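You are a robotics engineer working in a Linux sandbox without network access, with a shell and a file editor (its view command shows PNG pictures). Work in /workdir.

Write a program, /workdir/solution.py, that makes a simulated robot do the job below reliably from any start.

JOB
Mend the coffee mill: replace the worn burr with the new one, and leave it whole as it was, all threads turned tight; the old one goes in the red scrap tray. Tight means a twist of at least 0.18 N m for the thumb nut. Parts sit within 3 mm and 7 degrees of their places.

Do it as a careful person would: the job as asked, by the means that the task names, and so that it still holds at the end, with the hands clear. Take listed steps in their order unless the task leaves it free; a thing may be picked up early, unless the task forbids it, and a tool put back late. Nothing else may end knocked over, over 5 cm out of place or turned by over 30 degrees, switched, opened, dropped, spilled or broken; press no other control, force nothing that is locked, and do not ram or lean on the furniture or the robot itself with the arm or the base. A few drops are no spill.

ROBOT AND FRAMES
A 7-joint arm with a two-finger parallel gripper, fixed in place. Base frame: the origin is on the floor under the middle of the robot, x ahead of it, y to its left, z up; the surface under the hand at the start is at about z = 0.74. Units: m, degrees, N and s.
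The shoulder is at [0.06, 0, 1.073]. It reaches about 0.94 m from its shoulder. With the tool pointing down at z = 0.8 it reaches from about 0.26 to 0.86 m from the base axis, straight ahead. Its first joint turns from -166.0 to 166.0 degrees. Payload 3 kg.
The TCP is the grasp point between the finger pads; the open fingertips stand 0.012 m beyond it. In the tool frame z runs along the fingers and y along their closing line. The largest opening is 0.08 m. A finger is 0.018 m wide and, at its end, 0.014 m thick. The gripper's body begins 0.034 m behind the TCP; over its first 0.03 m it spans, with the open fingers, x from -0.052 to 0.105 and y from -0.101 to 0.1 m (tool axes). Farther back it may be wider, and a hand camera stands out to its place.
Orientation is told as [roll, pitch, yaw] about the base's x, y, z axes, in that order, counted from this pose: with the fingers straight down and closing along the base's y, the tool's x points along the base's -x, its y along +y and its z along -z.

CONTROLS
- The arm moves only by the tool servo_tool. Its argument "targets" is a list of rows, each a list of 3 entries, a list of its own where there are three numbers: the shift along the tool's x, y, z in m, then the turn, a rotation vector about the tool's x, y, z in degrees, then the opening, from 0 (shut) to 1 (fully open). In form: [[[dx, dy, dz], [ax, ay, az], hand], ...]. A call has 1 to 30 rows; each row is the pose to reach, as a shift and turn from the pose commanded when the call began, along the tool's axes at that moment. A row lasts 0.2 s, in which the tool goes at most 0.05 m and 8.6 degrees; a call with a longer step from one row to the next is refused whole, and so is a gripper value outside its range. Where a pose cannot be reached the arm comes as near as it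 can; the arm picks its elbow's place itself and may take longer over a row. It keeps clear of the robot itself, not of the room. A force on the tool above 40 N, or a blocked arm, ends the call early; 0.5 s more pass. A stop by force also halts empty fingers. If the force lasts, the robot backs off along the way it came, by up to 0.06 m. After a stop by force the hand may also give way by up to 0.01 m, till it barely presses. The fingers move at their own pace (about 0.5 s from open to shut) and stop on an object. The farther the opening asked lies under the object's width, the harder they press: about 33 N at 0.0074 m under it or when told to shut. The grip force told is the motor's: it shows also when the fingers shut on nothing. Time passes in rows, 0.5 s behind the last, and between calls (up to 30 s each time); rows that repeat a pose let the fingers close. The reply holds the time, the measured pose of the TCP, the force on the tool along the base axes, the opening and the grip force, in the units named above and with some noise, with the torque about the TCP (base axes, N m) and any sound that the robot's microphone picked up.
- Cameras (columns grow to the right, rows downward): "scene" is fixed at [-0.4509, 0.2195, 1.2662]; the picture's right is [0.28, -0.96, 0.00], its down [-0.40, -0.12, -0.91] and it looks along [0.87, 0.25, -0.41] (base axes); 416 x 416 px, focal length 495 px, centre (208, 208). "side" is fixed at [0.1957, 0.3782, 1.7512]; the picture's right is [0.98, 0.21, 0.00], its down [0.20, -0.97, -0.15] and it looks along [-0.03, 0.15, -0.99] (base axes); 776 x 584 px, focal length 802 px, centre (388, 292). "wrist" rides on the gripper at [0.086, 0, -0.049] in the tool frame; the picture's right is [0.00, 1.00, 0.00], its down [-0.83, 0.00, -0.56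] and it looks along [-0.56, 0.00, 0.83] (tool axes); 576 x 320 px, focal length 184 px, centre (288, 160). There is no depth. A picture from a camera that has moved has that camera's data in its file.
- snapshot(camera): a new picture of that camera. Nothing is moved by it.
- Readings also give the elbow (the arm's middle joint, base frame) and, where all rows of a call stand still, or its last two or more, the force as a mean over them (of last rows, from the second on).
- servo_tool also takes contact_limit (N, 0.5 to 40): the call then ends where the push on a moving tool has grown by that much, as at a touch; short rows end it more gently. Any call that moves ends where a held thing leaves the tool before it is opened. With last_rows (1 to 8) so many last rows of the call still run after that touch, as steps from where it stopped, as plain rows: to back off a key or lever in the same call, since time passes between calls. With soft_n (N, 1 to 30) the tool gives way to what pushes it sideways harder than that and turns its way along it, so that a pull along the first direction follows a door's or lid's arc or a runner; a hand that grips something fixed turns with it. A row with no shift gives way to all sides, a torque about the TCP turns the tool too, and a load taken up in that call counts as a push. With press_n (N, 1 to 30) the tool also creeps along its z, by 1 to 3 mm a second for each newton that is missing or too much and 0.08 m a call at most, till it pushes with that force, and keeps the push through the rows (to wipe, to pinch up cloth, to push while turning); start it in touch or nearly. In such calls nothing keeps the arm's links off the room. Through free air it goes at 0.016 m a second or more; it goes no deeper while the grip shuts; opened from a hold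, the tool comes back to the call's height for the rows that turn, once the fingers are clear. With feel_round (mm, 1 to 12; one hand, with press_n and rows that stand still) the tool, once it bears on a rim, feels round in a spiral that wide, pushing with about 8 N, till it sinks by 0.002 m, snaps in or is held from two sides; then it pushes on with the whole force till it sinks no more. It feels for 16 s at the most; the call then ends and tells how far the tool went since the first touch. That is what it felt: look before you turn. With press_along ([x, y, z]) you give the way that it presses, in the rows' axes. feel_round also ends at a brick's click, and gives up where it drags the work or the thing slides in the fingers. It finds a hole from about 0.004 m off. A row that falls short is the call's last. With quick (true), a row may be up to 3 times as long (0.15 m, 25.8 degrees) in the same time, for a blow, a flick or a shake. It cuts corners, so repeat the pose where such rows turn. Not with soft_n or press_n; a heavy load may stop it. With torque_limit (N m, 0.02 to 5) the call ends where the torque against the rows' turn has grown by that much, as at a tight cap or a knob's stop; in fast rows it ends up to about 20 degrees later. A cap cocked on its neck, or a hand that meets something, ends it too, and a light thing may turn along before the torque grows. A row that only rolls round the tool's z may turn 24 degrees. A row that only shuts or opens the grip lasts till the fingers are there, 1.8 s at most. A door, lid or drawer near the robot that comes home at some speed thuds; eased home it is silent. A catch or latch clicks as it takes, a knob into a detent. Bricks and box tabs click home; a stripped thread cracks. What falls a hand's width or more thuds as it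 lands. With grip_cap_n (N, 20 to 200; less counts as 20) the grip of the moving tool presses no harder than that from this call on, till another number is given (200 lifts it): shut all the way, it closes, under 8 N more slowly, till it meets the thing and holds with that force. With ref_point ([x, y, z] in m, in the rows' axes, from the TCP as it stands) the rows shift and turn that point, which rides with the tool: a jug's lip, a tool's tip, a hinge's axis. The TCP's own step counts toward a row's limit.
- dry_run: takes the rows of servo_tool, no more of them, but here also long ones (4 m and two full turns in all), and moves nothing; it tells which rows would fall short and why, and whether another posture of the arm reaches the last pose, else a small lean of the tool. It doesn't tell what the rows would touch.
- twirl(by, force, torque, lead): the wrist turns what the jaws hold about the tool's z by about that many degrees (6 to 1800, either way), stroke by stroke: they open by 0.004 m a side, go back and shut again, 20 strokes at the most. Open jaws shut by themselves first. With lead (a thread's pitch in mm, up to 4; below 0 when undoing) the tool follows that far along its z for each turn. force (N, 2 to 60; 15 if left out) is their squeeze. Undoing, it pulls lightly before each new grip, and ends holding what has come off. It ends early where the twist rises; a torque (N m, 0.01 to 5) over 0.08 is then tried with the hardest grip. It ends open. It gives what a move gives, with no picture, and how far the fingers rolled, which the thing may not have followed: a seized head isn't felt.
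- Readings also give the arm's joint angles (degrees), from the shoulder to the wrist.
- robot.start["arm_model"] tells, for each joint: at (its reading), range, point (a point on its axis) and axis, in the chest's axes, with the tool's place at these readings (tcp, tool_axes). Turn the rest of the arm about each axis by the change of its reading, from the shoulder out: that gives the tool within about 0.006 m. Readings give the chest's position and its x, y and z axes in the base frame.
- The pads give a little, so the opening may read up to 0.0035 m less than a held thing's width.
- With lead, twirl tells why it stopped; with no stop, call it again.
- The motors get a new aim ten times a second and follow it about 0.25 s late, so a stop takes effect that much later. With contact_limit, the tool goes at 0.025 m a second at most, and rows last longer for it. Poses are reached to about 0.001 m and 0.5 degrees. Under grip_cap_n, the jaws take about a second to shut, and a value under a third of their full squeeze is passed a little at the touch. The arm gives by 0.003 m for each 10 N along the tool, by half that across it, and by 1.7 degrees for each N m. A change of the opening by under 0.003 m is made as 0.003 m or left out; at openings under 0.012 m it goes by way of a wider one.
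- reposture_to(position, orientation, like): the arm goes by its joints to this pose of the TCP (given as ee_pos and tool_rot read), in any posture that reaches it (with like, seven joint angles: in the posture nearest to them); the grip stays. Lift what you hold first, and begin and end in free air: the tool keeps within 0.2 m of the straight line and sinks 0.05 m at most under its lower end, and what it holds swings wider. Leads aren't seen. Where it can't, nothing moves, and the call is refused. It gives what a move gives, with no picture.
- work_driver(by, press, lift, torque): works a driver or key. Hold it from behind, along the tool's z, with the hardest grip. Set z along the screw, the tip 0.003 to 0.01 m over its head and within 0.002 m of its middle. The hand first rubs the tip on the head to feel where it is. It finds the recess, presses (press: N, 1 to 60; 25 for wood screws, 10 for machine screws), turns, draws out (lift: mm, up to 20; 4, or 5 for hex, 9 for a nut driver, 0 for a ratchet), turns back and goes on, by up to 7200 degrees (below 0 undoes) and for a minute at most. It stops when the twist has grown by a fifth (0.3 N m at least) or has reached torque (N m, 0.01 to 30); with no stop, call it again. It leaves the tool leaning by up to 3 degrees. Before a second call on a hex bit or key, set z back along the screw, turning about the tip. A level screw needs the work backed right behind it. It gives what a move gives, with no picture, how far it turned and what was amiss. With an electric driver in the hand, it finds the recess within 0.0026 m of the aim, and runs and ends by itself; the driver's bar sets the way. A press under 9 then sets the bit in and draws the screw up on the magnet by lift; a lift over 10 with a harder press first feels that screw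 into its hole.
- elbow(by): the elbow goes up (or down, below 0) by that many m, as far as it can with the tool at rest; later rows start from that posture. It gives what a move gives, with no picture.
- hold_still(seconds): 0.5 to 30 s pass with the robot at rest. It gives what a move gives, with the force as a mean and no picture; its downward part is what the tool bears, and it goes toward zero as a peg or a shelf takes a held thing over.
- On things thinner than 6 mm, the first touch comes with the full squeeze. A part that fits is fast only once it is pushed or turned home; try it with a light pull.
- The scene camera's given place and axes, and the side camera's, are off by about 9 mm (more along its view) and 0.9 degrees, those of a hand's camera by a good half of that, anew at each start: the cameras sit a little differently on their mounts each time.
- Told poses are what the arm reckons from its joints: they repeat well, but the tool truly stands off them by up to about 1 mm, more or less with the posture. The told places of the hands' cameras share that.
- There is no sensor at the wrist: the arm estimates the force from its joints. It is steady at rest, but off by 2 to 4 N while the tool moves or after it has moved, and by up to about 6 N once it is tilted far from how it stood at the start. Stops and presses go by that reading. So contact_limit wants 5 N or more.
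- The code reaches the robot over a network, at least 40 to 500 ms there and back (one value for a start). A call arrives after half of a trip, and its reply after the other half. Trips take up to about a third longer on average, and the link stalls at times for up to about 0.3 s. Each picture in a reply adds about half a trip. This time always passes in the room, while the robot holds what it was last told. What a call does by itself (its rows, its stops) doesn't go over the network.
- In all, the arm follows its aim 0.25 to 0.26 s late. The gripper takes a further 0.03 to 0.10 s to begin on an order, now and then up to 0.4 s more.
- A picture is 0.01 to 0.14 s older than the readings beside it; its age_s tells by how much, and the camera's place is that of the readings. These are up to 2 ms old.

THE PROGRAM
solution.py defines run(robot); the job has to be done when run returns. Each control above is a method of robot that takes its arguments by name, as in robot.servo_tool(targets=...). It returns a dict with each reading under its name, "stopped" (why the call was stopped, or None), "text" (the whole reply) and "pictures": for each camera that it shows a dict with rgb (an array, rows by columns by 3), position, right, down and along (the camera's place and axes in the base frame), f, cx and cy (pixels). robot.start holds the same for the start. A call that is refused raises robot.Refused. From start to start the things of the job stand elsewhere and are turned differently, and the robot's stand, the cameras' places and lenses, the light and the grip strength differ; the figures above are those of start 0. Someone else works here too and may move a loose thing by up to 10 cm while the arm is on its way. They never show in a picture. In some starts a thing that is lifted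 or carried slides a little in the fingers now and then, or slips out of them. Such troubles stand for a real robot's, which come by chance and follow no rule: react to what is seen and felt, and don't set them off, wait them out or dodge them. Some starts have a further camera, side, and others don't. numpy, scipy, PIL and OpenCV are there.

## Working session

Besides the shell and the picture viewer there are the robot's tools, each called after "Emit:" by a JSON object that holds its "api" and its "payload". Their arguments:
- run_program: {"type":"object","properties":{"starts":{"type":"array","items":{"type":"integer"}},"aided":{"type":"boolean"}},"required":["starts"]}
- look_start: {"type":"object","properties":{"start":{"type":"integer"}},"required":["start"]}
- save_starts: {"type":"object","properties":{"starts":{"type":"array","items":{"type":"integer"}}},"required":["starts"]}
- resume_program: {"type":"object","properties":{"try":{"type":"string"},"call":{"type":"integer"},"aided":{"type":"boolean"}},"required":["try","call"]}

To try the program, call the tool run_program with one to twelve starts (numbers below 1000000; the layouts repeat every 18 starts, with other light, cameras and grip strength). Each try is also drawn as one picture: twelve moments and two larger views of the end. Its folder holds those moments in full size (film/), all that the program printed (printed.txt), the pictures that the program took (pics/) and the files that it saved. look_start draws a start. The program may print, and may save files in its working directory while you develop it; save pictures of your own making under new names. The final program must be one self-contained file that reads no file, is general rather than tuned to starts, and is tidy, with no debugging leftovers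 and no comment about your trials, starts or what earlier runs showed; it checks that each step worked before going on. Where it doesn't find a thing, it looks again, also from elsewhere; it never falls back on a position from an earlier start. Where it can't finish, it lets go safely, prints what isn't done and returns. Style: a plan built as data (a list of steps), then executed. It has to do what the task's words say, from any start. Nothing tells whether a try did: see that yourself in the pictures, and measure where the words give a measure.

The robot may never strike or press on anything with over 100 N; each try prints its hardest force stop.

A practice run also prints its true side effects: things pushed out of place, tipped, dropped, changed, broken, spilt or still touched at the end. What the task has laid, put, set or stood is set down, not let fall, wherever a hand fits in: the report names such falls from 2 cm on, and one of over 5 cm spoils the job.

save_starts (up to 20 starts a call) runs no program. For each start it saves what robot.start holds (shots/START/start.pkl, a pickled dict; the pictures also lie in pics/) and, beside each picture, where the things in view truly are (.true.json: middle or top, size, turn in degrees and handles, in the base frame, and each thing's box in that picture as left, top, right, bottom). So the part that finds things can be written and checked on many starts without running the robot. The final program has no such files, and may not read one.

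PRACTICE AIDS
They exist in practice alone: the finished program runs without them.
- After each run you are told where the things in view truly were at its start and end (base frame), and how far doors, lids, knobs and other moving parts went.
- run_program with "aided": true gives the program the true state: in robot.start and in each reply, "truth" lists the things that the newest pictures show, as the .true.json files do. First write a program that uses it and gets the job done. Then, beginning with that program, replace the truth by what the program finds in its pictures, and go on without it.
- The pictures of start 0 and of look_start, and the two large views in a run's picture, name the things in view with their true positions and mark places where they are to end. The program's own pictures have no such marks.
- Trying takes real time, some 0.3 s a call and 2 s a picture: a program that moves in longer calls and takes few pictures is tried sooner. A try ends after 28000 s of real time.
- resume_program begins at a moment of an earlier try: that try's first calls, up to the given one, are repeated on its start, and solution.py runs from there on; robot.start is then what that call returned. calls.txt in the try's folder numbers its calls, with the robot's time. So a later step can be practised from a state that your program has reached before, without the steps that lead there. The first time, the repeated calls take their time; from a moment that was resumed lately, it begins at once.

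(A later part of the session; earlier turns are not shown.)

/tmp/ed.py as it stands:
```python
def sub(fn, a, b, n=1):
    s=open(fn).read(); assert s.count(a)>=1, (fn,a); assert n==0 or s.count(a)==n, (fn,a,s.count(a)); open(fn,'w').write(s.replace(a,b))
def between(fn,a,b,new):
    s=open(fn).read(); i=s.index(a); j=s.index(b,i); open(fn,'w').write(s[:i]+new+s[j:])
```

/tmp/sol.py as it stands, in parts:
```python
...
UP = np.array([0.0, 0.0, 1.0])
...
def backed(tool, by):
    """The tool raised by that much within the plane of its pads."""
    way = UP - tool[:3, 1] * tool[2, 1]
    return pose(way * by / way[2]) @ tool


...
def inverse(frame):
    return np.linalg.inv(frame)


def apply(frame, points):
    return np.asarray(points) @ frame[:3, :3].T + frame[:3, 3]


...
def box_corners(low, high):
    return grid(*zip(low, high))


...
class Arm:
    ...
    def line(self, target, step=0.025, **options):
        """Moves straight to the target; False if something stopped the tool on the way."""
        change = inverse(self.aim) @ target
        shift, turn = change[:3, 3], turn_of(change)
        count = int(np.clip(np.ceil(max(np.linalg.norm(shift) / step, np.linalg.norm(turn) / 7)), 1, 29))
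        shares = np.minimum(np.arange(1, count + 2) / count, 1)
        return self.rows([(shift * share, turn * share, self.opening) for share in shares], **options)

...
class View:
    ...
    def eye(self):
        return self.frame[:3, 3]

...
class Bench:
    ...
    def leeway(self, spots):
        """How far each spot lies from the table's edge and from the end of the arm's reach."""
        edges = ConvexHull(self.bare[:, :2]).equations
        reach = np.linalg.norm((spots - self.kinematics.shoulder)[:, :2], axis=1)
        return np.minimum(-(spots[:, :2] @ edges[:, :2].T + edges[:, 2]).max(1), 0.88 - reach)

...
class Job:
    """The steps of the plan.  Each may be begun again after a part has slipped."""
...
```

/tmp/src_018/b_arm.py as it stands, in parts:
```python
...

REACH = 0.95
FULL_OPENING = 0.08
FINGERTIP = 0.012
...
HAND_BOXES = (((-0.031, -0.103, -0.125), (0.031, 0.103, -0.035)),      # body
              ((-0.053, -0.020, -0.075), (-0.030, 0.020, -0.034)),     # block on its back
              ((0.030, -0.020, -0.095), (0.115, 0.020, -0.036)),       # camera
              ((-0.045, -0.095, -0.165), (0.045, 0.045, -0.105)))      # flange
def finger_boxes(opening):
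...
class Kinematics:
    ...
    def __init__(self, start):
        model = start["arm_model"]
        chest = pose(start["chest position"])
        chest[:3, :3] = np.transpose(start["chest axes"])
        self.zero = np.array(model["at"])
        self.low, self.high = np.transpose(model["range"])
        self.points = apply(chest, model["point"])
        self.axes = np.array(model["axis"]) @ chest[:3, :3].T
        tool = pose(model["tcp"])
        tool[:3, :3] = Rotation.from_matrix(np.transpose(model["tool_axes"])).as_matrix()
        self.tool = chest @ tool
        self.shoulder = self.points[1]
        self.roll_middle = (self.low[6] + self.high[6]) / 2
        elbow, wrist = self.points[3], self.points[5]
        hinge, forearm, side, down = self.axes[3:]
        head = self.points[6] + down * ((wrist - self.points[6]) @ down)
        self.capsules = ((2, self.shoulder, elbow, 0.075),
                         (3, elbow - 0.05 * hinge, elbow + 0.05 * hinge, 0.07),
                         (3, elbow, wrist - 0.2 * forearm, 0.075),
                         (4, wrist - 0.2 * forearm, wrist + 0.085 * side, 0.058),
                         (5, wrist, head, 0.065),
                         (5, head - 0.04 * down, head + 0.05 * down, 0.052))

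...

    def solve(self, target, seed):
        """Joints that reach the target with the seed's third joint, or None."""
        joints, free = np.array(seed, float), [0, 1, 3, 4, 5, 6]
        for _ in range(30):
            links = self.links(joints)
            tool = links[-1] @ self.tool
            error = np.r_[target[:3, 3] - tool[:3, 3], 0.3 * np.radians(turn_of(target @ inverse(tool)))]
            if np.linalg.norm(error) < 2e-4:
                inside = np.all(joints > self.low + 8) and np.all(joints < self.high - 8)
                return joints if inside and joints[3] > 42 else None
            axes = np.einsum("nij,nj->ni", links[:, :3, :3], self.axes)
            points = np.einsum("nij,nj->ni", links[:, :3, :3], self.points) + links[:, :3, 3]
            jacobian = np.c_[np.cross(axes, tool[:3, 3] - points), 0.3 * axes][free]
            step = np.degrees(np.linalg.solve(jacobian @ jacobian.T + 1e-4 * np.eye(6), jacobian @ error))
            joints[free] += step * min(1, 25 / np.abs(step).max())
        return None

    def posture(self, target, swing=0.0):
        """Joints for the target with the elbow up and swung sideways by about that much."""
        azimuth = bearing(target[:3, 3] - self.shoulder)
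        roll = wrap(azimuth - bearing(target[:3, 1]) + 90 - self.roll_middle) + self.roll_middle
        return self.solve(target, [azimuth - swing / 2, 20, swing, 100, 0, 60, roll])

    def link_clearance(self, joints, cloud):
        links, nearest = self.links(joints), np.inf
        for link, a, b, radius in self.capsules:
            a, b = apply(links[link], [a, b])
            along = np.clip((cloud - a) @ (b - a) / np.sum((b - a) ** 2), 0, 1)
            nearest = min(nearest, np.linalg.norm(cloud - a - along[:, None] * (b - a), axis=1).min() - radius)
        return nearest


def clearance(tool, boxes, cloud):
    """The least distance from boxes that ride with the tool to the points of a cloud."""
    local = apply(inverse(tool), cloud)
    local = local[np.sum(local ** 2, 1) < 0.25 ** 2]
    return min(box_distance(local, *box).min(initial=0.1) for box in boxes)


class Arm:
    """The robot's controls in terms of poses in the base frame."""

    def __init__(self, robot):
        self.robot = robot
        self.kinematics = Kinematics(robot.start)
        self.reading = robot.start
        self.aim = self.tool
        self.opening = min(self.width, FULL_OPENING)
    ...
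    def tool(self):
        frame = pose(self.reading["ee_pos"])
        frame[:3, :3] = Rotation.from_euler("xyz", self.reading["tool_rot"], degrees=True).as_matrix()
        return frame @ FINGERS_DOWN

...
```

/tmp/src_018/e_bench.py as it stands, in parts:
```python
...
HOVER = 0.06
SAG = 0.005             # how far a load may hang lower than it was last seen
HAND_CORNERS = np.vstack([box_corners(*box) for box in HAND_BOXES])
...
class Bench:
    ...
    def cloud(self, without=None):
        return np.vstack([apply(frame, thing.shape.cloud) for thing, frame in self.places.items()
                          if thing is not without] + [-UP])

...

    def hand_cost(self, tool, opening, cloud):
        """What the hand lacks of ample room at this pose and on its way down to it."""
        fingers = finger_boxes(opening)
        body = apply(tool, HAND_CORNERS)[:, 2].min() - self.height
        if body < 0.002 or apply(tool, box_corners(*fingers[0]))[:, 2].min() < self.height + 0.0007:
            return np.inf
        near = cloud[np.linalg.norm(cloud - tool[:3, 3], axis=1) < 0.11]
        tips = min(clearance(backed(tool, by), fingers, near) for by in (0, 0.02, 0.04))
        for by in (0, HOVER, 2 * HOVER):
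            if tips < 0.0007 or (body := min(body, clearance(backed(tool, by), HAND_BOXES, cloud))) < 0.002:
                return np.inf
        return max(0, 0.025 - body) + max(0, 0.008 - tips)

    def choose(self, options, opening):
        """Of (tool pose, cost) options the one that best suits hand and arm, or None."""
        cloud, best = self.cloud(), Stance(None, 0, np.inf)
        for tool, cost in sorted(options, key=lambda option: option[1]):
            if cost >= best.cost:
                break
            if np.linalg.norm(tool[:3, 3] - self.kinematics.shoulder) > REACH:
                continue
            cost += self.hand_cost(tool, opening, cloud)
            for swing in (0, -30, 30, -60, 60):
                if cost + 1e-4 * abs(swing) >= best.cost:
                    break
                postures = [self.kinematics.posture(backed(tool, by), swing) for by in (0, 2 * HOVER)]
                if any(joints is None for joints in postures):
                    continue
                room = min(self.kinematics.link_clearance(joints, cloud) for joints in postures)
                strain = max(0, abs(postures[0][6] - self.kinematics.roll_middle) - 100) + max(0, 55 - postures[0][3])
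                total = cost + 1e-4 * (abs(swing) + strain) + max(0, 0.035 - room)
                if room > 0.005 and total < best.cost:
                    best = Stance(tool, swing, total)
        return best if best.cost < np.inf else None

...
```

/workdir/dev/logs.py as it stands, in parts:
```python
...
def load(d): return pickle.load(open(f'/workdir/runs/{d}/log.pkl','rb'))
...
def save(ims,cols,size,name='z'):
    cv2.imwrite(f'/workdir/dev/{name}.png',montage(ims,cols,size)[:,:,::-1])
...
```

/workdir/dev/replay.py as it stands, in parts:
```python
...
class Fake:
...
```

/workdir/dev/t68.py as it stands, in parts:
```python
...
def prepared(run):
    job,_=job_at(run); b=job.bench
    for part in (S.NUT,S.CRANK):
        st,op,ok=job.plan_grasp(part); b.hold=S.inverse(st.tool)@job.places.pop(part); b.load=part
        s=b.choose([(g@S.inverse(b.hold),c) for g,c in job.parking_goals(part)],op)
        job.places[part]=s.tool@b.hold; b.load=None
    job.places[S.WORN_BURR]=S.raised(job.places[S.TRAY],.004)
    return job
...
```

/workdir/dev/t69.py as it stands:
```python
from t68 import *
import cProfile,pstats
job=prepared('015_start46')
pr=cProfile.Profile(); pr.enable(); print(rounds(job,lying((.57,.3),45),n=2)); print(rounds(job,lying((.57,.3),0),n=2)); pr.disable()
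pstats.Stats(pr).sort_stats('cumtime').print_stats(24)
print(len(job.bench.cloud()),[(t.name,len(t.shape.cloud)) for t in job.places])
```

```bash
cd /workdir/src; python - <<'EOF'
import sys; sys.path.insert(0,'/tmp')
from ed import *
between('b_arm.py','def clearance(tool','class Arm','''def clearance(tool, boxes, cloud, reach=0.25):
    """The least distance from boxes that ride with the tool to those points of a cloud that are within reach."""
    local = tool[:3, :3].T @ cloud.T - (tool[:3, 3] @ tool[:3, :3])[:, None]
    local = local[:, np.sum(local ** 2, 0) < reach ** 2]
    low, high = np.transpose(boxes, (1, 0, 2))[..., None]
    outside = np.maximum(np.maximum(low - local, local - high), 0)
    return np.sqrt(np.sum(outside ** 2, 1).min(initial=0.1 ** 2))


''')
between('b_arm.py','''    def link_clearance''','''def clearance''','''    def link_clearance(self, joints, cloud):
        links, nearest = self.links(joints), np.inf
        for link, a, b, radius in self.capsules:
            a, b = apply(links[link], [a, b])
            offsets = cloud.T - a[:, None]
            along = np.clip((b - a) @ offsets / np.sum((b - a) ** 2), 0, 1)
            nearest = min(nearest, np.sqrt(np.sum((offsets - np.outer(b - a, along)) ** 2, 0).min()) - radius)
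        return nearest


''')
between('e_bench.py','''    def hand_cost''','''    def choose''','''    def hand_cost(self, tool, opening, cloud):
        """What the hand lacks of ample room at this pose and on its way down to it."""
        fingers = finger_boxes(opening)
        body = apply(tool, HAND_CORNERS)[:, 2].min() - self.height
        if body < 0.002 or apply(tool, box_corners(*fingers[0]))[:, 2].min() < self.height + 0.0007:
            return np.inf
        tips = np.inf
        for by in (0, 0.02, 0.04):
            if (tips := min(tips, clearance(backed(tool, by), fingers, cloud, reach=0.085))) < 0.0007:
                return np.inf
        for by in np.arange(0, self.height + OVERHANG - tool[2, 3] + HOVER / 2, HOVER) if len(cloud) > 1 else ():
            if (body := min(body, clearance(backed(tool, by), HAND_BOXES, cloud))) < 0.002:
                return np.inf
        return max(0, 0.025 - body) + max(0, 0.008 - tips)

''')
sub('e_bench.py','''        return np.vstack([apply(frame, thing.shape.cloud) for thing, frame in self.places.items()
                          if thing is not without] + [-UP])''','''        return np.asfortranarray(np.vstack([apply(frame, thing.shape.cloud) for thing, frame in self.places.items()
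                                            if thing is not without] + [-UP]))''')
sub('e_bench.py','SAG = 0.005 ','OVERHANG = 0.27         # the height up to which things may stand over a place\nSAG = 0.005 ')
EOF
cd ../dev; OMP_NUM_THREADS=1 python t69.py | cut -c1-160
```

```text
['12/0.139>-18/0.221 t68 (0.53 0.32) y-90', '6/0.146>-18/0.234 t74 (0.53 0.32) y-90']
['NOGRASP']
         7491535 function calls (7487455 primitive calls) in 76.864 seconds

   Ordered by: cumulative time
   List reduced from 169 to 24 due to restriction <24>

   ncalls  tottime  percall  cumtime  percall filename:lineno(function)
        2    0.023    0.012   76.862   38.431 /workdir/dev/t68.py:12(rounds)
        3    0.199    0.066   57.212   19.071 /tmp/sol.py:1232(plan_grasp)
        9    0.377    0.042   56.055    6.228 /tmp/sol.py:908(choose)
    57647   30.538    0.001   47.406    0.001 /tmp/sol.py:204(clearance)
    19398    0.534    0.000   39.967    0.002 /tmp/sol.py:893(hand_cost)
   309442   15.696    0.000   15.696    0.000 {method 'reduce' of 'numpy.ufunc' objects}
     1346    0.024    0.000   13.751    0.010 /tmp/sol.py:188(posture)
     1346    1.588    0.001   13.696    0.010 /tmp/sol.py:171(solve)
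        2    0.788    0.394    7.943    3.972 /tmp/sol.py:1370(parking_goals)
   136495    1.501    0.000    5.362    0.000 /tmp/sol.py:29(pose)
    10966    1.684    0.000    4.547    0.000 /tmp/sol.py:159(links)
    10352    1.148    0.000    3.444    0.000 /tmp/sol.py:71(turn_of)
    34825    1.021    0.000    3.057    0.000 /tmp/sol.py:53(backed)
    13730    0.213    0.000    2.939    0.000 /tmp/sol.py:98(grid)
    13070    0.094    0.000    2.911    0.000 /tmp/sol.py:108(box_corners)
   136495    2.434    0.000    2.434    0.000 {Rodrigues}
        3    0.332    0.111    1.578    0.526 /tmp/sol.py:1200(righting_grasps)


6619 [('mill', 1894), ('leaflet stand', 2277), ('scrap tray', 340), ('worn burr', 564), ('thumb nut', 283), ('crank', 696), ('new burr', 564)]
```

```bash
cd /workdir/dev; cat > /tmp/mb.py <<'EOF'
import numpy as np,time
rng=np.random.default_rng(0); cloud=np.asfortranarray(rng.normal(0,.13,(6600,3))); tool=np.eye(4)
boxes=(((-0.031, -0.103, -0.125), (0.031, 0.103, -0.035)),)*4
def a(reach=.25):
    local = tool[:3, :3].T @ cloud.T - (tool[:3, 3] @ tool[:3, :3])[:, None]
    local = local[:, np.sum(local ** 2, 0) < reach ** 2]
    low, high = np.transpose(boxes, (1, 0, 2))[..., None]
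    outside = np.maximum(np.maximum(low - local, local - high), 0)
    return np.sqrt(np.sum(outside ** 2, 1).min(initial=0.1 ** 2))
def b(margin=.03):
    low, high = np.transpose(boxes, (1, 0, 2))[..., None]
    local = tool[:3, :3].T @ cloud.T - (tool[:3, 3] @ tool[:3, :3])[:, None]
    local = local.compress(np.all((local > low.min(0) - margin) & (local < high.max(0) + margin), 0), 1)
    outside = np.maximum(np.maximum(low - local, local - high), 0)
    return np.sqrt(np.sum(outside ** 2, 1).min(initial=margin ** 2))
for f in (a,b,a,b):
    t=time.time()
    for _ in range(1000): f()
    print(f.__name__,time.time()-t)
EOF
OMP_NUM_THREADS=1 python /tmp/mb.py; python /tmp/mb.py
```

```text
a 3.267882823944092
b 0.3655123710632324
a 2.9745748043060303
b 0.26949048042297363
a 3.072901964187622
b 0.2684173583984375
a 3.353496551513672
b 0.27051782608032227
```

```bash
cd /workdir/src; python - <<'EOF'
import sys; sys.path.insert(0,'/tmp')
from ed import *
between('b_arm.py','def clearance(tool','class Arm','''def clearance(tool, boxes, cloud, ample=0.035):
    """The least distance, up to an ample one, from boxes that ride with the tool to the points of a cloud."""
    low, high = np.transpose(boxes, (1, 0, 2))[..., None]
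    local = tool[:3, :3].T @ cloud.T - (tool[:3, 3] @ tool[:3, :3])[:, None]
    local = local.compress(np.all((local > low.min(0) - ample) & (local < high.max(0) + ample), 0), 1)
    outside = np.maximum(np.maximum(low - local, local - high), 0)
    return np.sqrt(np.sum(outside ** 2, 1).min(initial=ample ** 2))


''')
sub('b_arm.py','REACH = 0.95\n','')
sub('b_arm.py','''        self.capsules = (''','''        self.head, self.neck = apply(inverse(self.tool), head), np.linalg.norm(head - wrist)
        self.length = np.linalg.norm(elbow - self.shoulder) + np.linalg.norm(wrist - elbow)
        self.capsules = (''')
sub('b_arm.py','''    def solve(self, target, seed):''','''    def spans(self, target):
        """Whether the stretched arm is long enough for the target."""
        x, y, z = apply(inverse(target), self.shoulder) - self.head
        return np.hypot(np.hypot(x, y) - self.neck, z) < self.length

    def solve(self, target, seed):''')
sub('e_bench.py','if np.linalg.norm(tool[:3, 3] - self.kinematics.shoulder) > REACH:','if not self.kinematics.spans(tool):')
between('e_bench.py','''    def hand_cost''','''    def choose''','''    def way_down(self, tool, step):
        """Poses of the tool from this one up to where nothing stands over it."""
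        return (backed(tool, by) for by in np.arange(0, max(self.height + OVERHANG - tool[2, 3], step) + step / 2, step))

    def hand_cost(self, tool, opening, cloud):
        """What the hand lacks of ample room at this pose and on its way down to it."""
        fingers, tips = finger_boxes(opening), np.inf
        body = apply(tool, HAND_CORNERS)[:, 2].min() - self.height
        if body < 0.002 or (tool[2, :3] * fingers[:2]).min(1).sum(1).min() + tool[2, 3] < self.height + 0.0007:
            return np.inf
        for stop in self.way_down(tool, HOVER):
            if (body := min(body, clearance(stop, HAND_BOXES, cloud, 0.025))) < 0.002:
                return np.inf
        for by in (0, 0.02, 0.04):
            if (tips := min(tips, clearance(backed(tool, by), fingers, cloud, 0.008))) < 0.0007:
                return np.inf
        return 0.025 - body + 0.008 - tips

''')
sub('e_bench.py','''postures = [self.kinematics.posture(backed(tool, by), swing) for by in (0, 2 * HOVER)]''','''postures = [self.kinematics.posture(stop, swing) for stop in self.way_down(tool, 2 * HOVER)]''')
EOF
cd ../dev; OMP_NUM_THREADS=1 python t69.py | cut -c1-160
```

```text
['12/0.139>-12/0.244 t74 (0.53 0.32) y-75', '3/0.149>-18/0.249 t77 (0.53 0.32) y-75']
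['NOGRASP']
         7949746 function calls (7939234 primitive calls) in 39.212 seconds

   Ordered by: cumulative time
   List reduced from 174 to 24 due to restriction <24>

   ncalls  tottime  percall  cumtime  percall filename:lineno(function)
        2    0.019    0.009   39.211   19.605 /workdir/dev/t68.py:12(rounds)
        9    0.185    0.021   29.335    3.259 /tmp/sol.py:917(choose)
        3    0.148    0.049   26.757    8.919 /tmp/sol.py:1241(plan_grasp)
     2691    0.047    0.000   17.522    0.007 /tmp/sol.py:194(posture)
     2691    1.987    0.001   17.418    0.006 /tmp/sol.py:177(solve)
    36552    4.904    0.000    8.605    0.000 /tmp/sol.py:210(clearance)
    16000    2.326    0.000    6.332    0.000 /tmp/sol.py:160(links)
    17949    0.453    0.000    6.189    0.000 /tmp/sol.py:903(hand_cost)
   151983    1.459    0.000    5.073    0.000 /tmp/sol.py:29(pose)
        2    0.633    0.316    4.631    2.316 /tmp/sol.py:1379(parking_goals)
    14314    1.451    0.000    4.404    0.000 /tmp/sol.py:71(turn_of)
   383972    4.158    0.000    4.158    0.000 {method 'reduce' of 'numpy.ufunc' objects}
35037/24525    0.049    0.000    3.655    0.000 {built-in method builtins.min}
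     2336    0.010    0.000    3.618    0.002 /tmp/sol.py:932(<genexpr>)
     1752    1.340    0.001    3.608    0.002 /tmp/sol.py:200(link_clearance)
   151983    2.308    0.000    2.308    0.000 {Rodrigues}
    37679    0.114    0.000    1.938    0.000 /tmp/sol.py:63(inverse)
    20110    0.356    0.000    1.592    0.000 /tmp/sol.py:172(spans)
        3    0.326    0.109    1.509    0.503 /tmp/sol.py:1209(righting_grasps)


6619 [('mill', 1894), ('leaflet stand', 2277), ('scrap tray', 340), ('worn burr', 564), ('thumb nut', 283), ('crank', 696), ('new burr', 564)]
```

```bash
cd /workdir/dev; cat > t70.py <<'EOF'
from t68 import *
def cached(run):
    fn=f'/tmp/prep_{run}.pkl'
    if not os.path.exists(fn):
        job=prepared(run); b=job.bench
        pickle.dump((load(run)[0][2],{t.name:f for t,f in job.places.items()},{t.name:f for t,f in b.seats.items()},b.bare,b.room),open(fn,'wb'))
    start,P,seats,bare,room=pickle.load(open(fn,'rb')); job=S.Job(Fake([('start',{},start)])); b=job.bench; b.bare,b.room=bare,room
    TH={t.name:t for t in (S.MILL,S.TRAY,S.LEAFLET,S.NUT,S.CRANK,S.NEW_BURR,S.WORN_BURR)}
    job.places.update({TH[n]:f for n,f in P.items()}); b.seats={TH[n]:f for n,f in seats.items()}
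    return job
def draw(job,marks=()):
    b=job.bench; mill=job.places[S.MILL]
    im=np.zeros((400,400,3),np.uint8); px=lambda p:(200+(np.asarray(p)[...,:2]-mill[:2,3])*(500,-500)).round().astype(int)
    for u,r in zip(px(b.bare),b.leeway(b.bare)): im[u[1]-1:u[1]+1,u[0]-1:u[0]+1]=int(60+np.clip(r,0,.18)*900)
    for th,f in job.places.items():
        for u in px(S.apply(f,th.shape.cloud)): cv2.circle(im,tuple(map(int,u)),0,{S.NUT:(255,255,0),S.CRANK:(0,200,0),S.TRAY:(255,0,0),S.NEW_BURR:(0,255,255)}.get(th,(0,0,255)),-1)
    cv2.line(im,(200,200),tuple(map(int,px((0.06,0)))),(255,0,255),1)
    for xy,c in marks: cv2.circle(im,tuple(map(int,px(xy))),3,c,-1)
    return im
if __name__=='__main__':
    if len(sys.argv)>1:
        for run in RUNS[int(sys.argv[1])::2]: cached(run)
    else: save([(run,draw(cached(run))) for run in RUNS],6,(266,266))
EOF
export OMP_NUM_THREADS=1 OPENBLAS_NUM_THREADS=1; time (python t70.py 0 & python t70.py 1; wait); python t70.py
```

```text
real	1m2.719s
user	1m52.945s
sys	0m2.063s
```

View /workdir/dev/z.png

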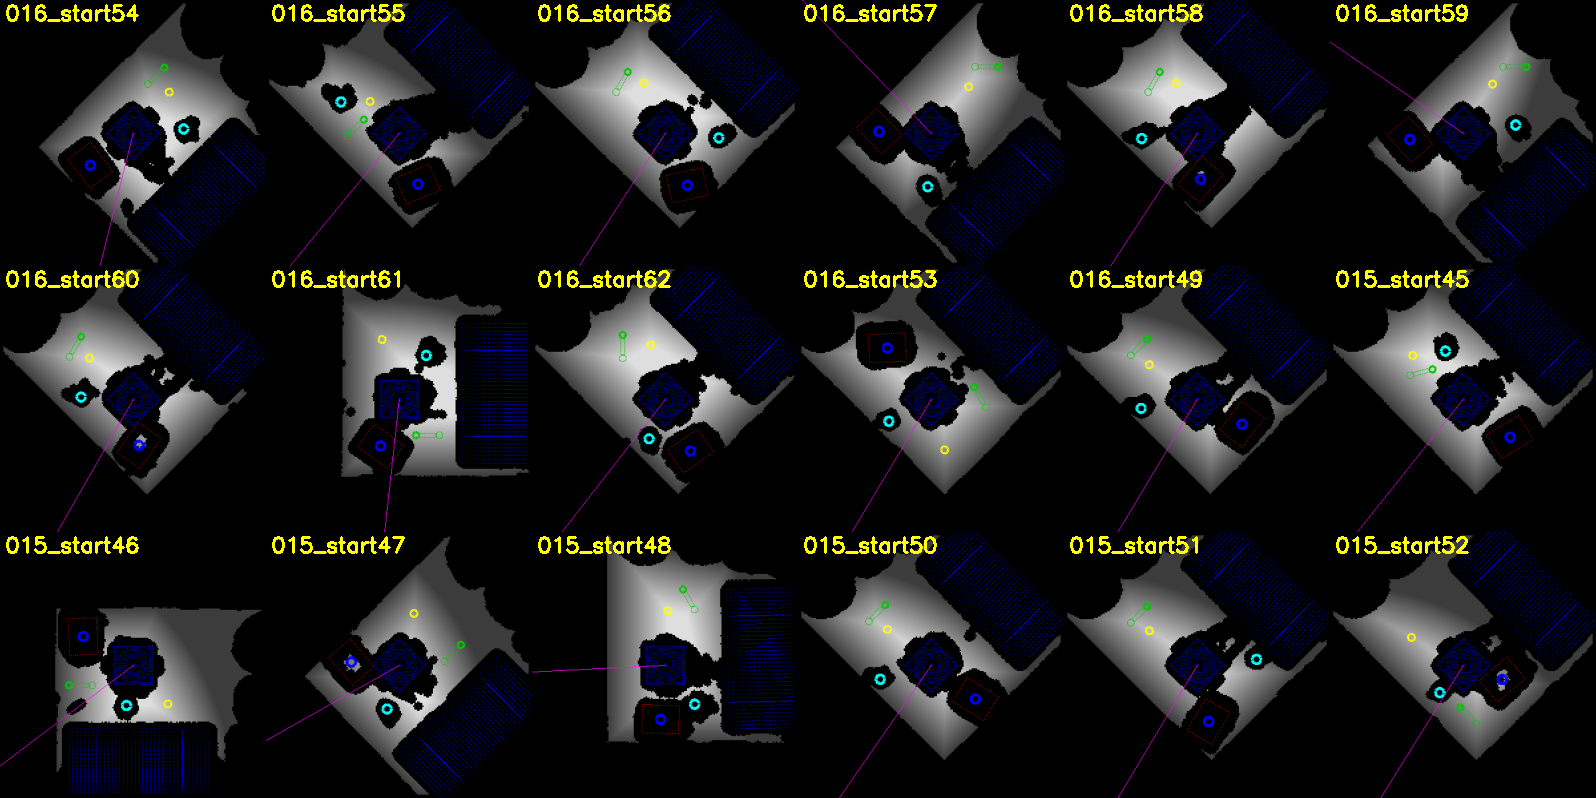

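```bash
cd /workdir; ls; wc -l src/*.py; diff -r /tmp/src_018 src | head -300
```

```text
dev
pics
runs
shots
solution.py
src
start0
  110 src/a_head.py
  190 src/b_arm.py
  135 src/c_shapes.py
   87 src/c_things.py
  302 src/d_vision.py
  150 src/e_bench.py
  200 src/f_sight.py
  441 src/g_job.py
 1615 total
diff -r /tmp/src_018/b_arm.py src/b_arm.py
4d3
< REACH = 0.95
41a41,42
>         self.head, self.neck = apply(inverse(self.tool), head), np.linalg.norm(head - wrist)
>         self.length = np.linalg.norm(elbow - self.shoulder) + np.linalg.norm(wrist - elbow)
60a62,66
>     def spans(self, target):
>         """Whether the stretched arm is long enough for the target."""
>         x, y, z = apply(inverse(target), self.shoulder) - self.head
>         return np.hypot(np.hypot(x, y) - self.neck, z) < self.length
> 
88,89c94,96
<             along = np.clip((cloud - a) @ (b - a) / np.sum((b - a) ** 2), 0, 1)
<             nearest = min(nearest, np.linalg.norm(cloud - a - along[:, None] * (b - a), axis=1).min() - radius)
---
>             offsets = cloud.T - a[:, None]
>             along = np.clip((b - a) @ offsets / np.sum((b - a) ** 2), 0, 1)
>             nearest = min(nearest, np.sqrt(np.sum((offsets - np.outer(b - a, along)) ** 2, 0).min()) - radius)
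93,97c100,106
< def clearance(tool, boxes, cloud):
<     """The least distance from boxes that ride with the tool to the points of a cloud."""
<     local = apply(inverse(tool), cloud)
<     local = local[np.sum(local ** 2, 1) < 0.25 ** 2]
<     return min(box_distance(local, *box).min(initial=0.1) for box in boxes)
---
> def clearance(tool, boxes, cloud, ample=0.035):
>     """The least distance, up to an ample one, from boxes that ride with the tool to the points of a cloud."""
>     low, high = np.transpose(boxes, (1, 0, 2))[..., None]
>     local = tool[:3, :3].T @ cloud.T - (tool[:3, 3] @ tool[:3, :3])[:, None]
>     local = local.compress(np.all((local > low.min(0) - ample) & (local < high.max(0) + ample), 0), 1)
>     outside = np.maximum(np.maximum(low - local, local - high), 0)
>     return np.sqrt(np.sum(outside ** 2, 1).min(initial=ample ** 2))
diff -r /tmp/src_018/e_bench.py src/e_bench.py
5a6
> OVERHANG = 0.27         # the height up to which things may stand over a place
57,58c58,59
<         return np.vstack([apply(frame, thing.shape.cloud) for thing, frame in self.places.items()
<                           if thing is not without] + [-UP])
---
>         return np.asfortranarray(np.vstack([apply(frame, thing.shape.cloud) for thing, frame in self.places.items()
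>                                             if thing is not without] + [-UP]))
73a75,78
>     def way_down(self, tool, step):
>         """Poses of the tool from this one up to where nothing stands over it."""
>         return (backed(tool, by) for by in np.arange(0, max(self.height + OVERHANG - tool[2, 3], step) + step / 2, step))
> 
76c81
<         fingers = finger_boxes(opening)
---
>         fingers, tips = finger_boxes(opening), np.inf
78c83
<         if body < 0.002 or apply(tool, box_corners(*fingers[0]))[:, 2].min() < self.height + 0.0007:
---
>         if body < 0.002 or (tool[2, :3] * fingers[:2]).min(1).sum(1).min() + tool[2, 3] < self.height + 0.0007:
80,83c85,89
<         near = cloud[np.linalg.norm(cloud - tool[:3, 3], axis=1) < 0.11]
<         tips = min(clearance(backed(tool, by), fingers, near) for by in (0, 0.02, 0.04))
<         for by in (0, HOVER, 2 * HOVER):
<             if tips < 0.0007 or (body := min(body, clearance(backed(tool, by), HAND_BOXES, cloud))) < 0.002:
---
>         for stop in self.way_down(tool, HOVER):
>             if (body := min(body, clearance(stop, HAND_BOXES, cloud, 0.025))) < 0.002:
>                 return np.inf
>         for by in (0, 0.02, 0.04):
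>             if (tips := min(tips, clearance(backed(tool, by), fingers, cloud, 0.008))) < 0.0007:
85c91
<         return max(0, 0.025 - body) + max(0, 0.008 - tips)
---
>         return 0.025 - body + 0.008 - tips
93c99
<             if np.linalg.norm(tool[:3, 3] - self.kinematics.shoulder) > REACH:
---
>             if not self.kinematics.spans(tool):
99c105
<                 postures = [self.kinematics.posture(backed(tool, by), swing) for by in (0, 2 * HOVER)]
---
>                 postures = [self.kinematics.posture(stop, swing) for stop in self.way_down(tool, 2 * HOVER)]
```

```bash
cd /workdir; cat src/a_head.py src/b_arm.py
```

```text
"""Replace the burr of a hand coffee mill.

The hand camera finds the mill, the tray and the parts by fitting their outlines to its
pictures.  Every grasp is chosen for reach and clearance, and every step of PLAN checks
its own result.  Lengths are in metres, angles in degrees, poses are 4 x 4 matrices.
"""
from contextlib import suppress
from dataclasses import dataclass, replace
from functools import partial

import cv2
import numpy as np
from scipy.spatial import ConvexHull
from scipy.spatial.transform import Rotation

UP = np.array([0.0, 0.0, 1.0])


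class Failed(Exception):
    """A step cannot be finished."""


class Slipped(Exception):
    """The held part has left the fingers."""


# ---------------------------------------------------------------------------- geometry

def pose(position=(0, 0, 0), turn=(0, 0, 0)):
    """The pose with this position and this rotation vector."""
    result = np.eye(4)
    result[:3, :3] = cv2.Rodrigues(np.radians(np.asarray(turn, float)))[0]
    result[:3, 3] = position
    return result


def upright(position, yaw=0.0):
    return pose(position, (0, 0, yaw))


FINGERS_DOWN = pose(turn=(0, 180, 0))


def tool_pose(position, yaw, lean=0.0):
    """The tool pointing down; a positive lean about its closing line lifts the camera."""
    return upright(position, yaw) @ FINGERS_DOWN @ pose(turn=(0, lean, 0))


def raised(frame, by):
    return pose(UP * by) @ frame


def backed(tool, by):
    """The tool raised by that much within the plane of its pads."""
    way = UP - tool[:3, 1] * tool[2, 1]
    return pose(way * by / way[2]) @ tool


def at_height(frame, z):
    return raised(frame, z - frame[2, 3])


def inverse(frame):
    return np.linalg.inv(frame)


def apply(frame, points):
    return np.asarray(points) @ frame[:3, :3].T + frame[:3, 3]


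def turn_of(frame):
    return Rotation.from_matrix(frame[:3, :3]).as_rotvec(degrees=True)


def bearing(vector):
    return np.degrees(np.arctan2(vector[1], vector[0]))


def heading(angle):
    """Level unit vectors at these bearings."""
    angle = np.radians(angle)
    return np.stack([np.cos(angle), np.sin(angle), np.zeros_like(angle)], -1)


def wrap(angle):
    return (angle + 180.0) % 360.0 - 180.0


def tilt_of(frame):
    return np.degrees(np.arccos(np.clip(frame[2, 2], -1, 1)))


def apart(a, b):
    """The level distance between two poses."""
    return np.linalg.norm(a[:2, 3] - b[:2, 3])


def grid(*ranges):
    """All combinations of the given values, one to a row."""
    return np.stack(np.meshgrid(*ranges, indexing="ij"), -1).reshape(-1, len(ranges))


def box_distance(points, low, high):
    outside = np.maximum(np.subtract(low, points), np.subtract(points, high))
    return np.linalg.norm(np.maximum(outside, 0), axis=-1) + np.minimum(outside.max(-1), 0)


def box_corners(low, high):
    return grid(*zip(low, high))


# ----------------------------------------------------------------------------- the arm

FULL_OPENING = 0.08
FINGERTIP = 0.012
EMPTY = 0.009           # an opening under which the fingers hold nothing, or only the spindle
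HAND_BOXES = (((-0.031, -0.103, -0.125), (0.031, 0.103, -0.035)),      # body
              ((-0.053, -0.020, -0.075), (-0.030, 0.020, -0.034)),     # block on its back
              ((0.030, -0.020, -0.095), (0.115, 0.020, -0.036)),       # camera
              ((-0.045, -0.095, -0.165), (0.045, 0.045, -0.105)))      # flange


def finger_boxes(opening):
    half = opening / 2
    boxes = []
    for near, far, thick in ((-0.010, FINGERTIP, 0.016), (-0.036, -0.010, 0.028)):
        boxes.append(((-0.011, half, near), (0.011, half + thick, far)))
        boxes.append(((-0.011, -half - thick, near), (0.011, -half, far)))
    return tuple(boxes)


class Kinematics:
    """The arm's joints, and its links as capsules."""

    def __init__(self, start):
        model = start["arm_model"]
        chest = pose(start["chest position"])
        chest[:3, :3] = np.transpose(start["chest axes"])
        self.zero = np.array(model["at"])
        self.low, self.high = np.transpose(model["range"])
        self.points = apply(chest, model["point"])
        self.axes = np.array(model["axis"]) @ chest[:3, :3].T
        tool = pose(model["tcp"])
        tool[:3, :3] = Rotation.from_matrix(np.transpose(model["tool_axes"])).as_matrix()
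        self.tool = chest @ tool
        self.shoulder = self.points[1]
        self.roll_middle = (self.low[6] + self.high[6]) / 2
        elbow, wrist = self.points[3], self.points[5]
        hinge, forearm, side, down = self.axes[3:]
        head = self.points[6] + down * ((wrist - self.points[6]) @ down)
        self.head, self.neck = apply(inverse(self.tool), head), np.linalg.norm(head - wrist)
        self.length = np.linalg.norm(elbow - self.shoulder) + np.linalg.norm(wrist - elbow)
        self.capsules = ((2, self.shoulder, elbow, 0.075),
                         (3, elbow - 0.05 * hinge, elbow + 0.05 * hinge, 0.07),
                         (3, elbow, wrist - 0.2 * forearm, 0.075),
                         (4, wrist - 0.2 * forearm, wrist + 0.085 * side, 0.058),
                         (5, wrist, head, 0.065),
                         (5, head - 0.04 * down, head + 0.05 * down, 0.052))

    def links(self, joints):
        frames, frame = [], np.eye(4)
        for point, axis, angle in zip(self.points, self.axes, joints - self.zero):
            step = pose(turn=axis * angle)
            step[:3, 3] = point - step[:3, :3] @ point
            frame = frame @ step
            frames.append(frame)
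        return np.array(frames)

    def forward(self, joints):
        return self.links(joints)[-1] @ self.tool

    def spans(self, target):
        """Whether the stretched arm is long enough for the target."""
        x, y, z = apply(inverse(target), self.shoulder) - self.head
        return np.hypot(np.hypot(x, y) - self.neck, z) < self.length

    def solve(self, target, seed):
        """Joints that reach the target with the seed's third joint, or None."""
        joints, free = np.array(seed, float), [0, 1, 3, 4, 5, 6]
        for _ in range(30):
            links = self.links(joints)
            tool = links[-1] @ self.tool
            error = np.r_[target[:3, 3] - tool[:3, 3], 0.3 * np.radians(turn_of(target @ inverse(tool)))]
            if np.linalg.norm(error) < 2e-4:
                inside = np.all(joints > self.low + 8) and np.all(joints < self.high - 8)
                return joints if inside and joints[3] > 42 else None
            axes = np.einsum("nij,nj->ni", links[:, :3, :3], self.axes)
            points = np.einsum("nij,nj->ni", links[:, :3, :3], self.points) + links[:, :3, 3]
            jacobian = np.c_[np.cross(axes, tool[:3, 3] - points), 0.3 * axes][free]
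            step = np.degrees(np.linalg.solve(jacobian @ jacobian.T + 1e-4 * np.eye(6), jacobian @ error))
            joints[free] += step * min(1, 25 / np.abs(step).max())
        return None

    def posture(self, target, swing=0.0):
        """Joints for the target with the elbow up and swung sideways by about that much."""
        azimuth = bearing(target[:3, 3] - self.shoulder)
        roll = wrap(azimuth - bearing(target[:3, 1]) + 90 - self.roll_middle) + self.roll_middle
        return self.solve(target, [azimuth - swing / 2, 20, swing, 100, 0, 60, roll])

    def link_clearance(self, joints, cloud):
        links, nearest = self.links(joints), np.inf
        for link, a, b, radius in self.capsules:
            a, b = apply(links[link], [a, b])
            offsets = cloud.T - a[:, None]
            along = np.clip((b - a) @ offsets / np.sum((b - a) ** 2), 0, 1)
            nearest = min(nearest, np.sqrt(np.sum((offsets - np.outer(b - a, along)) ** 2, 0).min()) - radius)
        return nearest


def clearance(tool, boxes, cloud, ample=0.035):
    """The least distance, up to an ample one, from boxes that ride with the tool to the points of a cloud."""
    low, high = np.transpose(boxes, (1, 0, 2))[..., None]
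    local = tool[:3, :3].T @ cloud.T - (tool[:3, 3] @ tool[:3, :3])[:, None]
    local = local.compress(np.all((local > low.min(0) - ample) & (local < high.max(0) + ample), 0), 1)
    outside = np.maximum(np.maximum(low - local, local - high), 0)
    return np.sqrt(np.sum(outside ** 2, 1).min(initial=ample ** 2))


class Arm:
    """The robot's controls in terms of poses in the base frame."""

    def __init__(self, robot):
        self.robot = robot
        self.kinematics = Kinematics(robot.start)
        self.reading = robot.start
        self.aim = self.tool
        self.opening = min(self.width, FULL_OPENING)
        self.holding = False

    @property
    def tool(self):
        frame = pose(self.reading["ee_pos"])
        frame[:3, :3] = Rotation.from_euler("xyz", self.reading["tool_rot"], degrees=True).as_matrix()
        return frame @ FINGERS_DOWN

    @property
    def joints(self):
        return np.array(self.reading["joint angles"])

    @property
    def width(self):
        return self.reading["grip_width"]

    @property
    def twist(self):
        """The torque about the upright that acts on the tool."""
        return self.reading["ft_torque"][2]

    def _note(self, reply, aim):
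        """Takes in a reply, and tells whether the call ran to its end."""
        self.reading = reply
        astray = np.linalg.norm(aim[:3, 3] - self.tool[:3, 3]) > 0.003
        self.aim = self.tool if reply["stopped"] or astray else aim
        if self.holding and (self.width < EMPTY or "left the tool" in (reply["stopped"] or "")):
            self.holding = False
            raise Slipped
        return not reply["stopped"]

    def rows(self, rows, **options):
        """Runs rows of (shift, turn, opening), given in the tool's axes."""
        targets = [[np.asarray(shift, float).tolist(), np.asarray(turn, float).tolist(), opening / FULL_OPENING]
                   for shift, turn, opening in rows]
        self.opening = rows[-1][2]
        return self._note(self.robot.servo_tool(targets=targets, **options), self.aim @ pose(*rows[-1][:2]))

    def line(self, target, step=0.025, **options):
        """Moves straight to the target; False if something stopped the tool on the way."""
        change = inverse(self.aim) @ target
        shift, turn = change[:3, 3], turn_of(change)
        count = int(np.clip(np.ceil(max(np.linalg.norm(shift) / step, np.linalg.norm(turn) / 7)), 1, 29))
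        shares = np.minimum(np.arange(1, count + 2) / count, 1)
        return self.rows([(shift * share, turn * share, self.opening) for share in shares], **options)

    def roll(self, angle, rise=0.0):
        """Turns the upright tool about its axis, anticlockwise as seen from above."""
        count = int(np.ceil(abs(angle) / 20))
        shares = np.minimum(np.arange(1, count + 2) / count, 1)
        return self.rows([(-UP * rise * share, -UP * angle * share, self.opening) for share in shares])

    def feel_down(self, radius):
        """Presses the load down, and feels round in a spiral till it sinks."""
        self.rows([((0, 0, 0), (0, 0, 0), self.opening)] * 10, press_n=8, feel_round=radius * 1000,
                  press_along=(-UP @ self.aim[:3, :3]).tolist())

    def swing(self, target, joints, halvings=3):
        """Goes by the joints to the target, in the given posture; a way that is refused is gone in halves."""
        angles = Rotation.from_matrix((target @ FINGERS_DOWN)[:3, :3]).as_euler("xyz", degrees=True)
        with suppress(self.robot.Refused):
            return self._note(self.robot.reposture_to(
                position=target[:3, 3].tolist(), orientation=angles.tolist(), like=joints.tolist()), target)
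        if not halvings:
            raise Failed("the arm finds no way there")
        halfway = (self.joints + joints) / 2
        return (self.swing(self.kinematics.forward(halfway), halfway, halvings - 1)
                and self.swing(target, joints, halvings - 1))

    def set_fingers(self, opening, **options):
        self.holding = False
        self.rows([((0, 0, 0), (0, 0, 0), opening)] * 2, **options)
```

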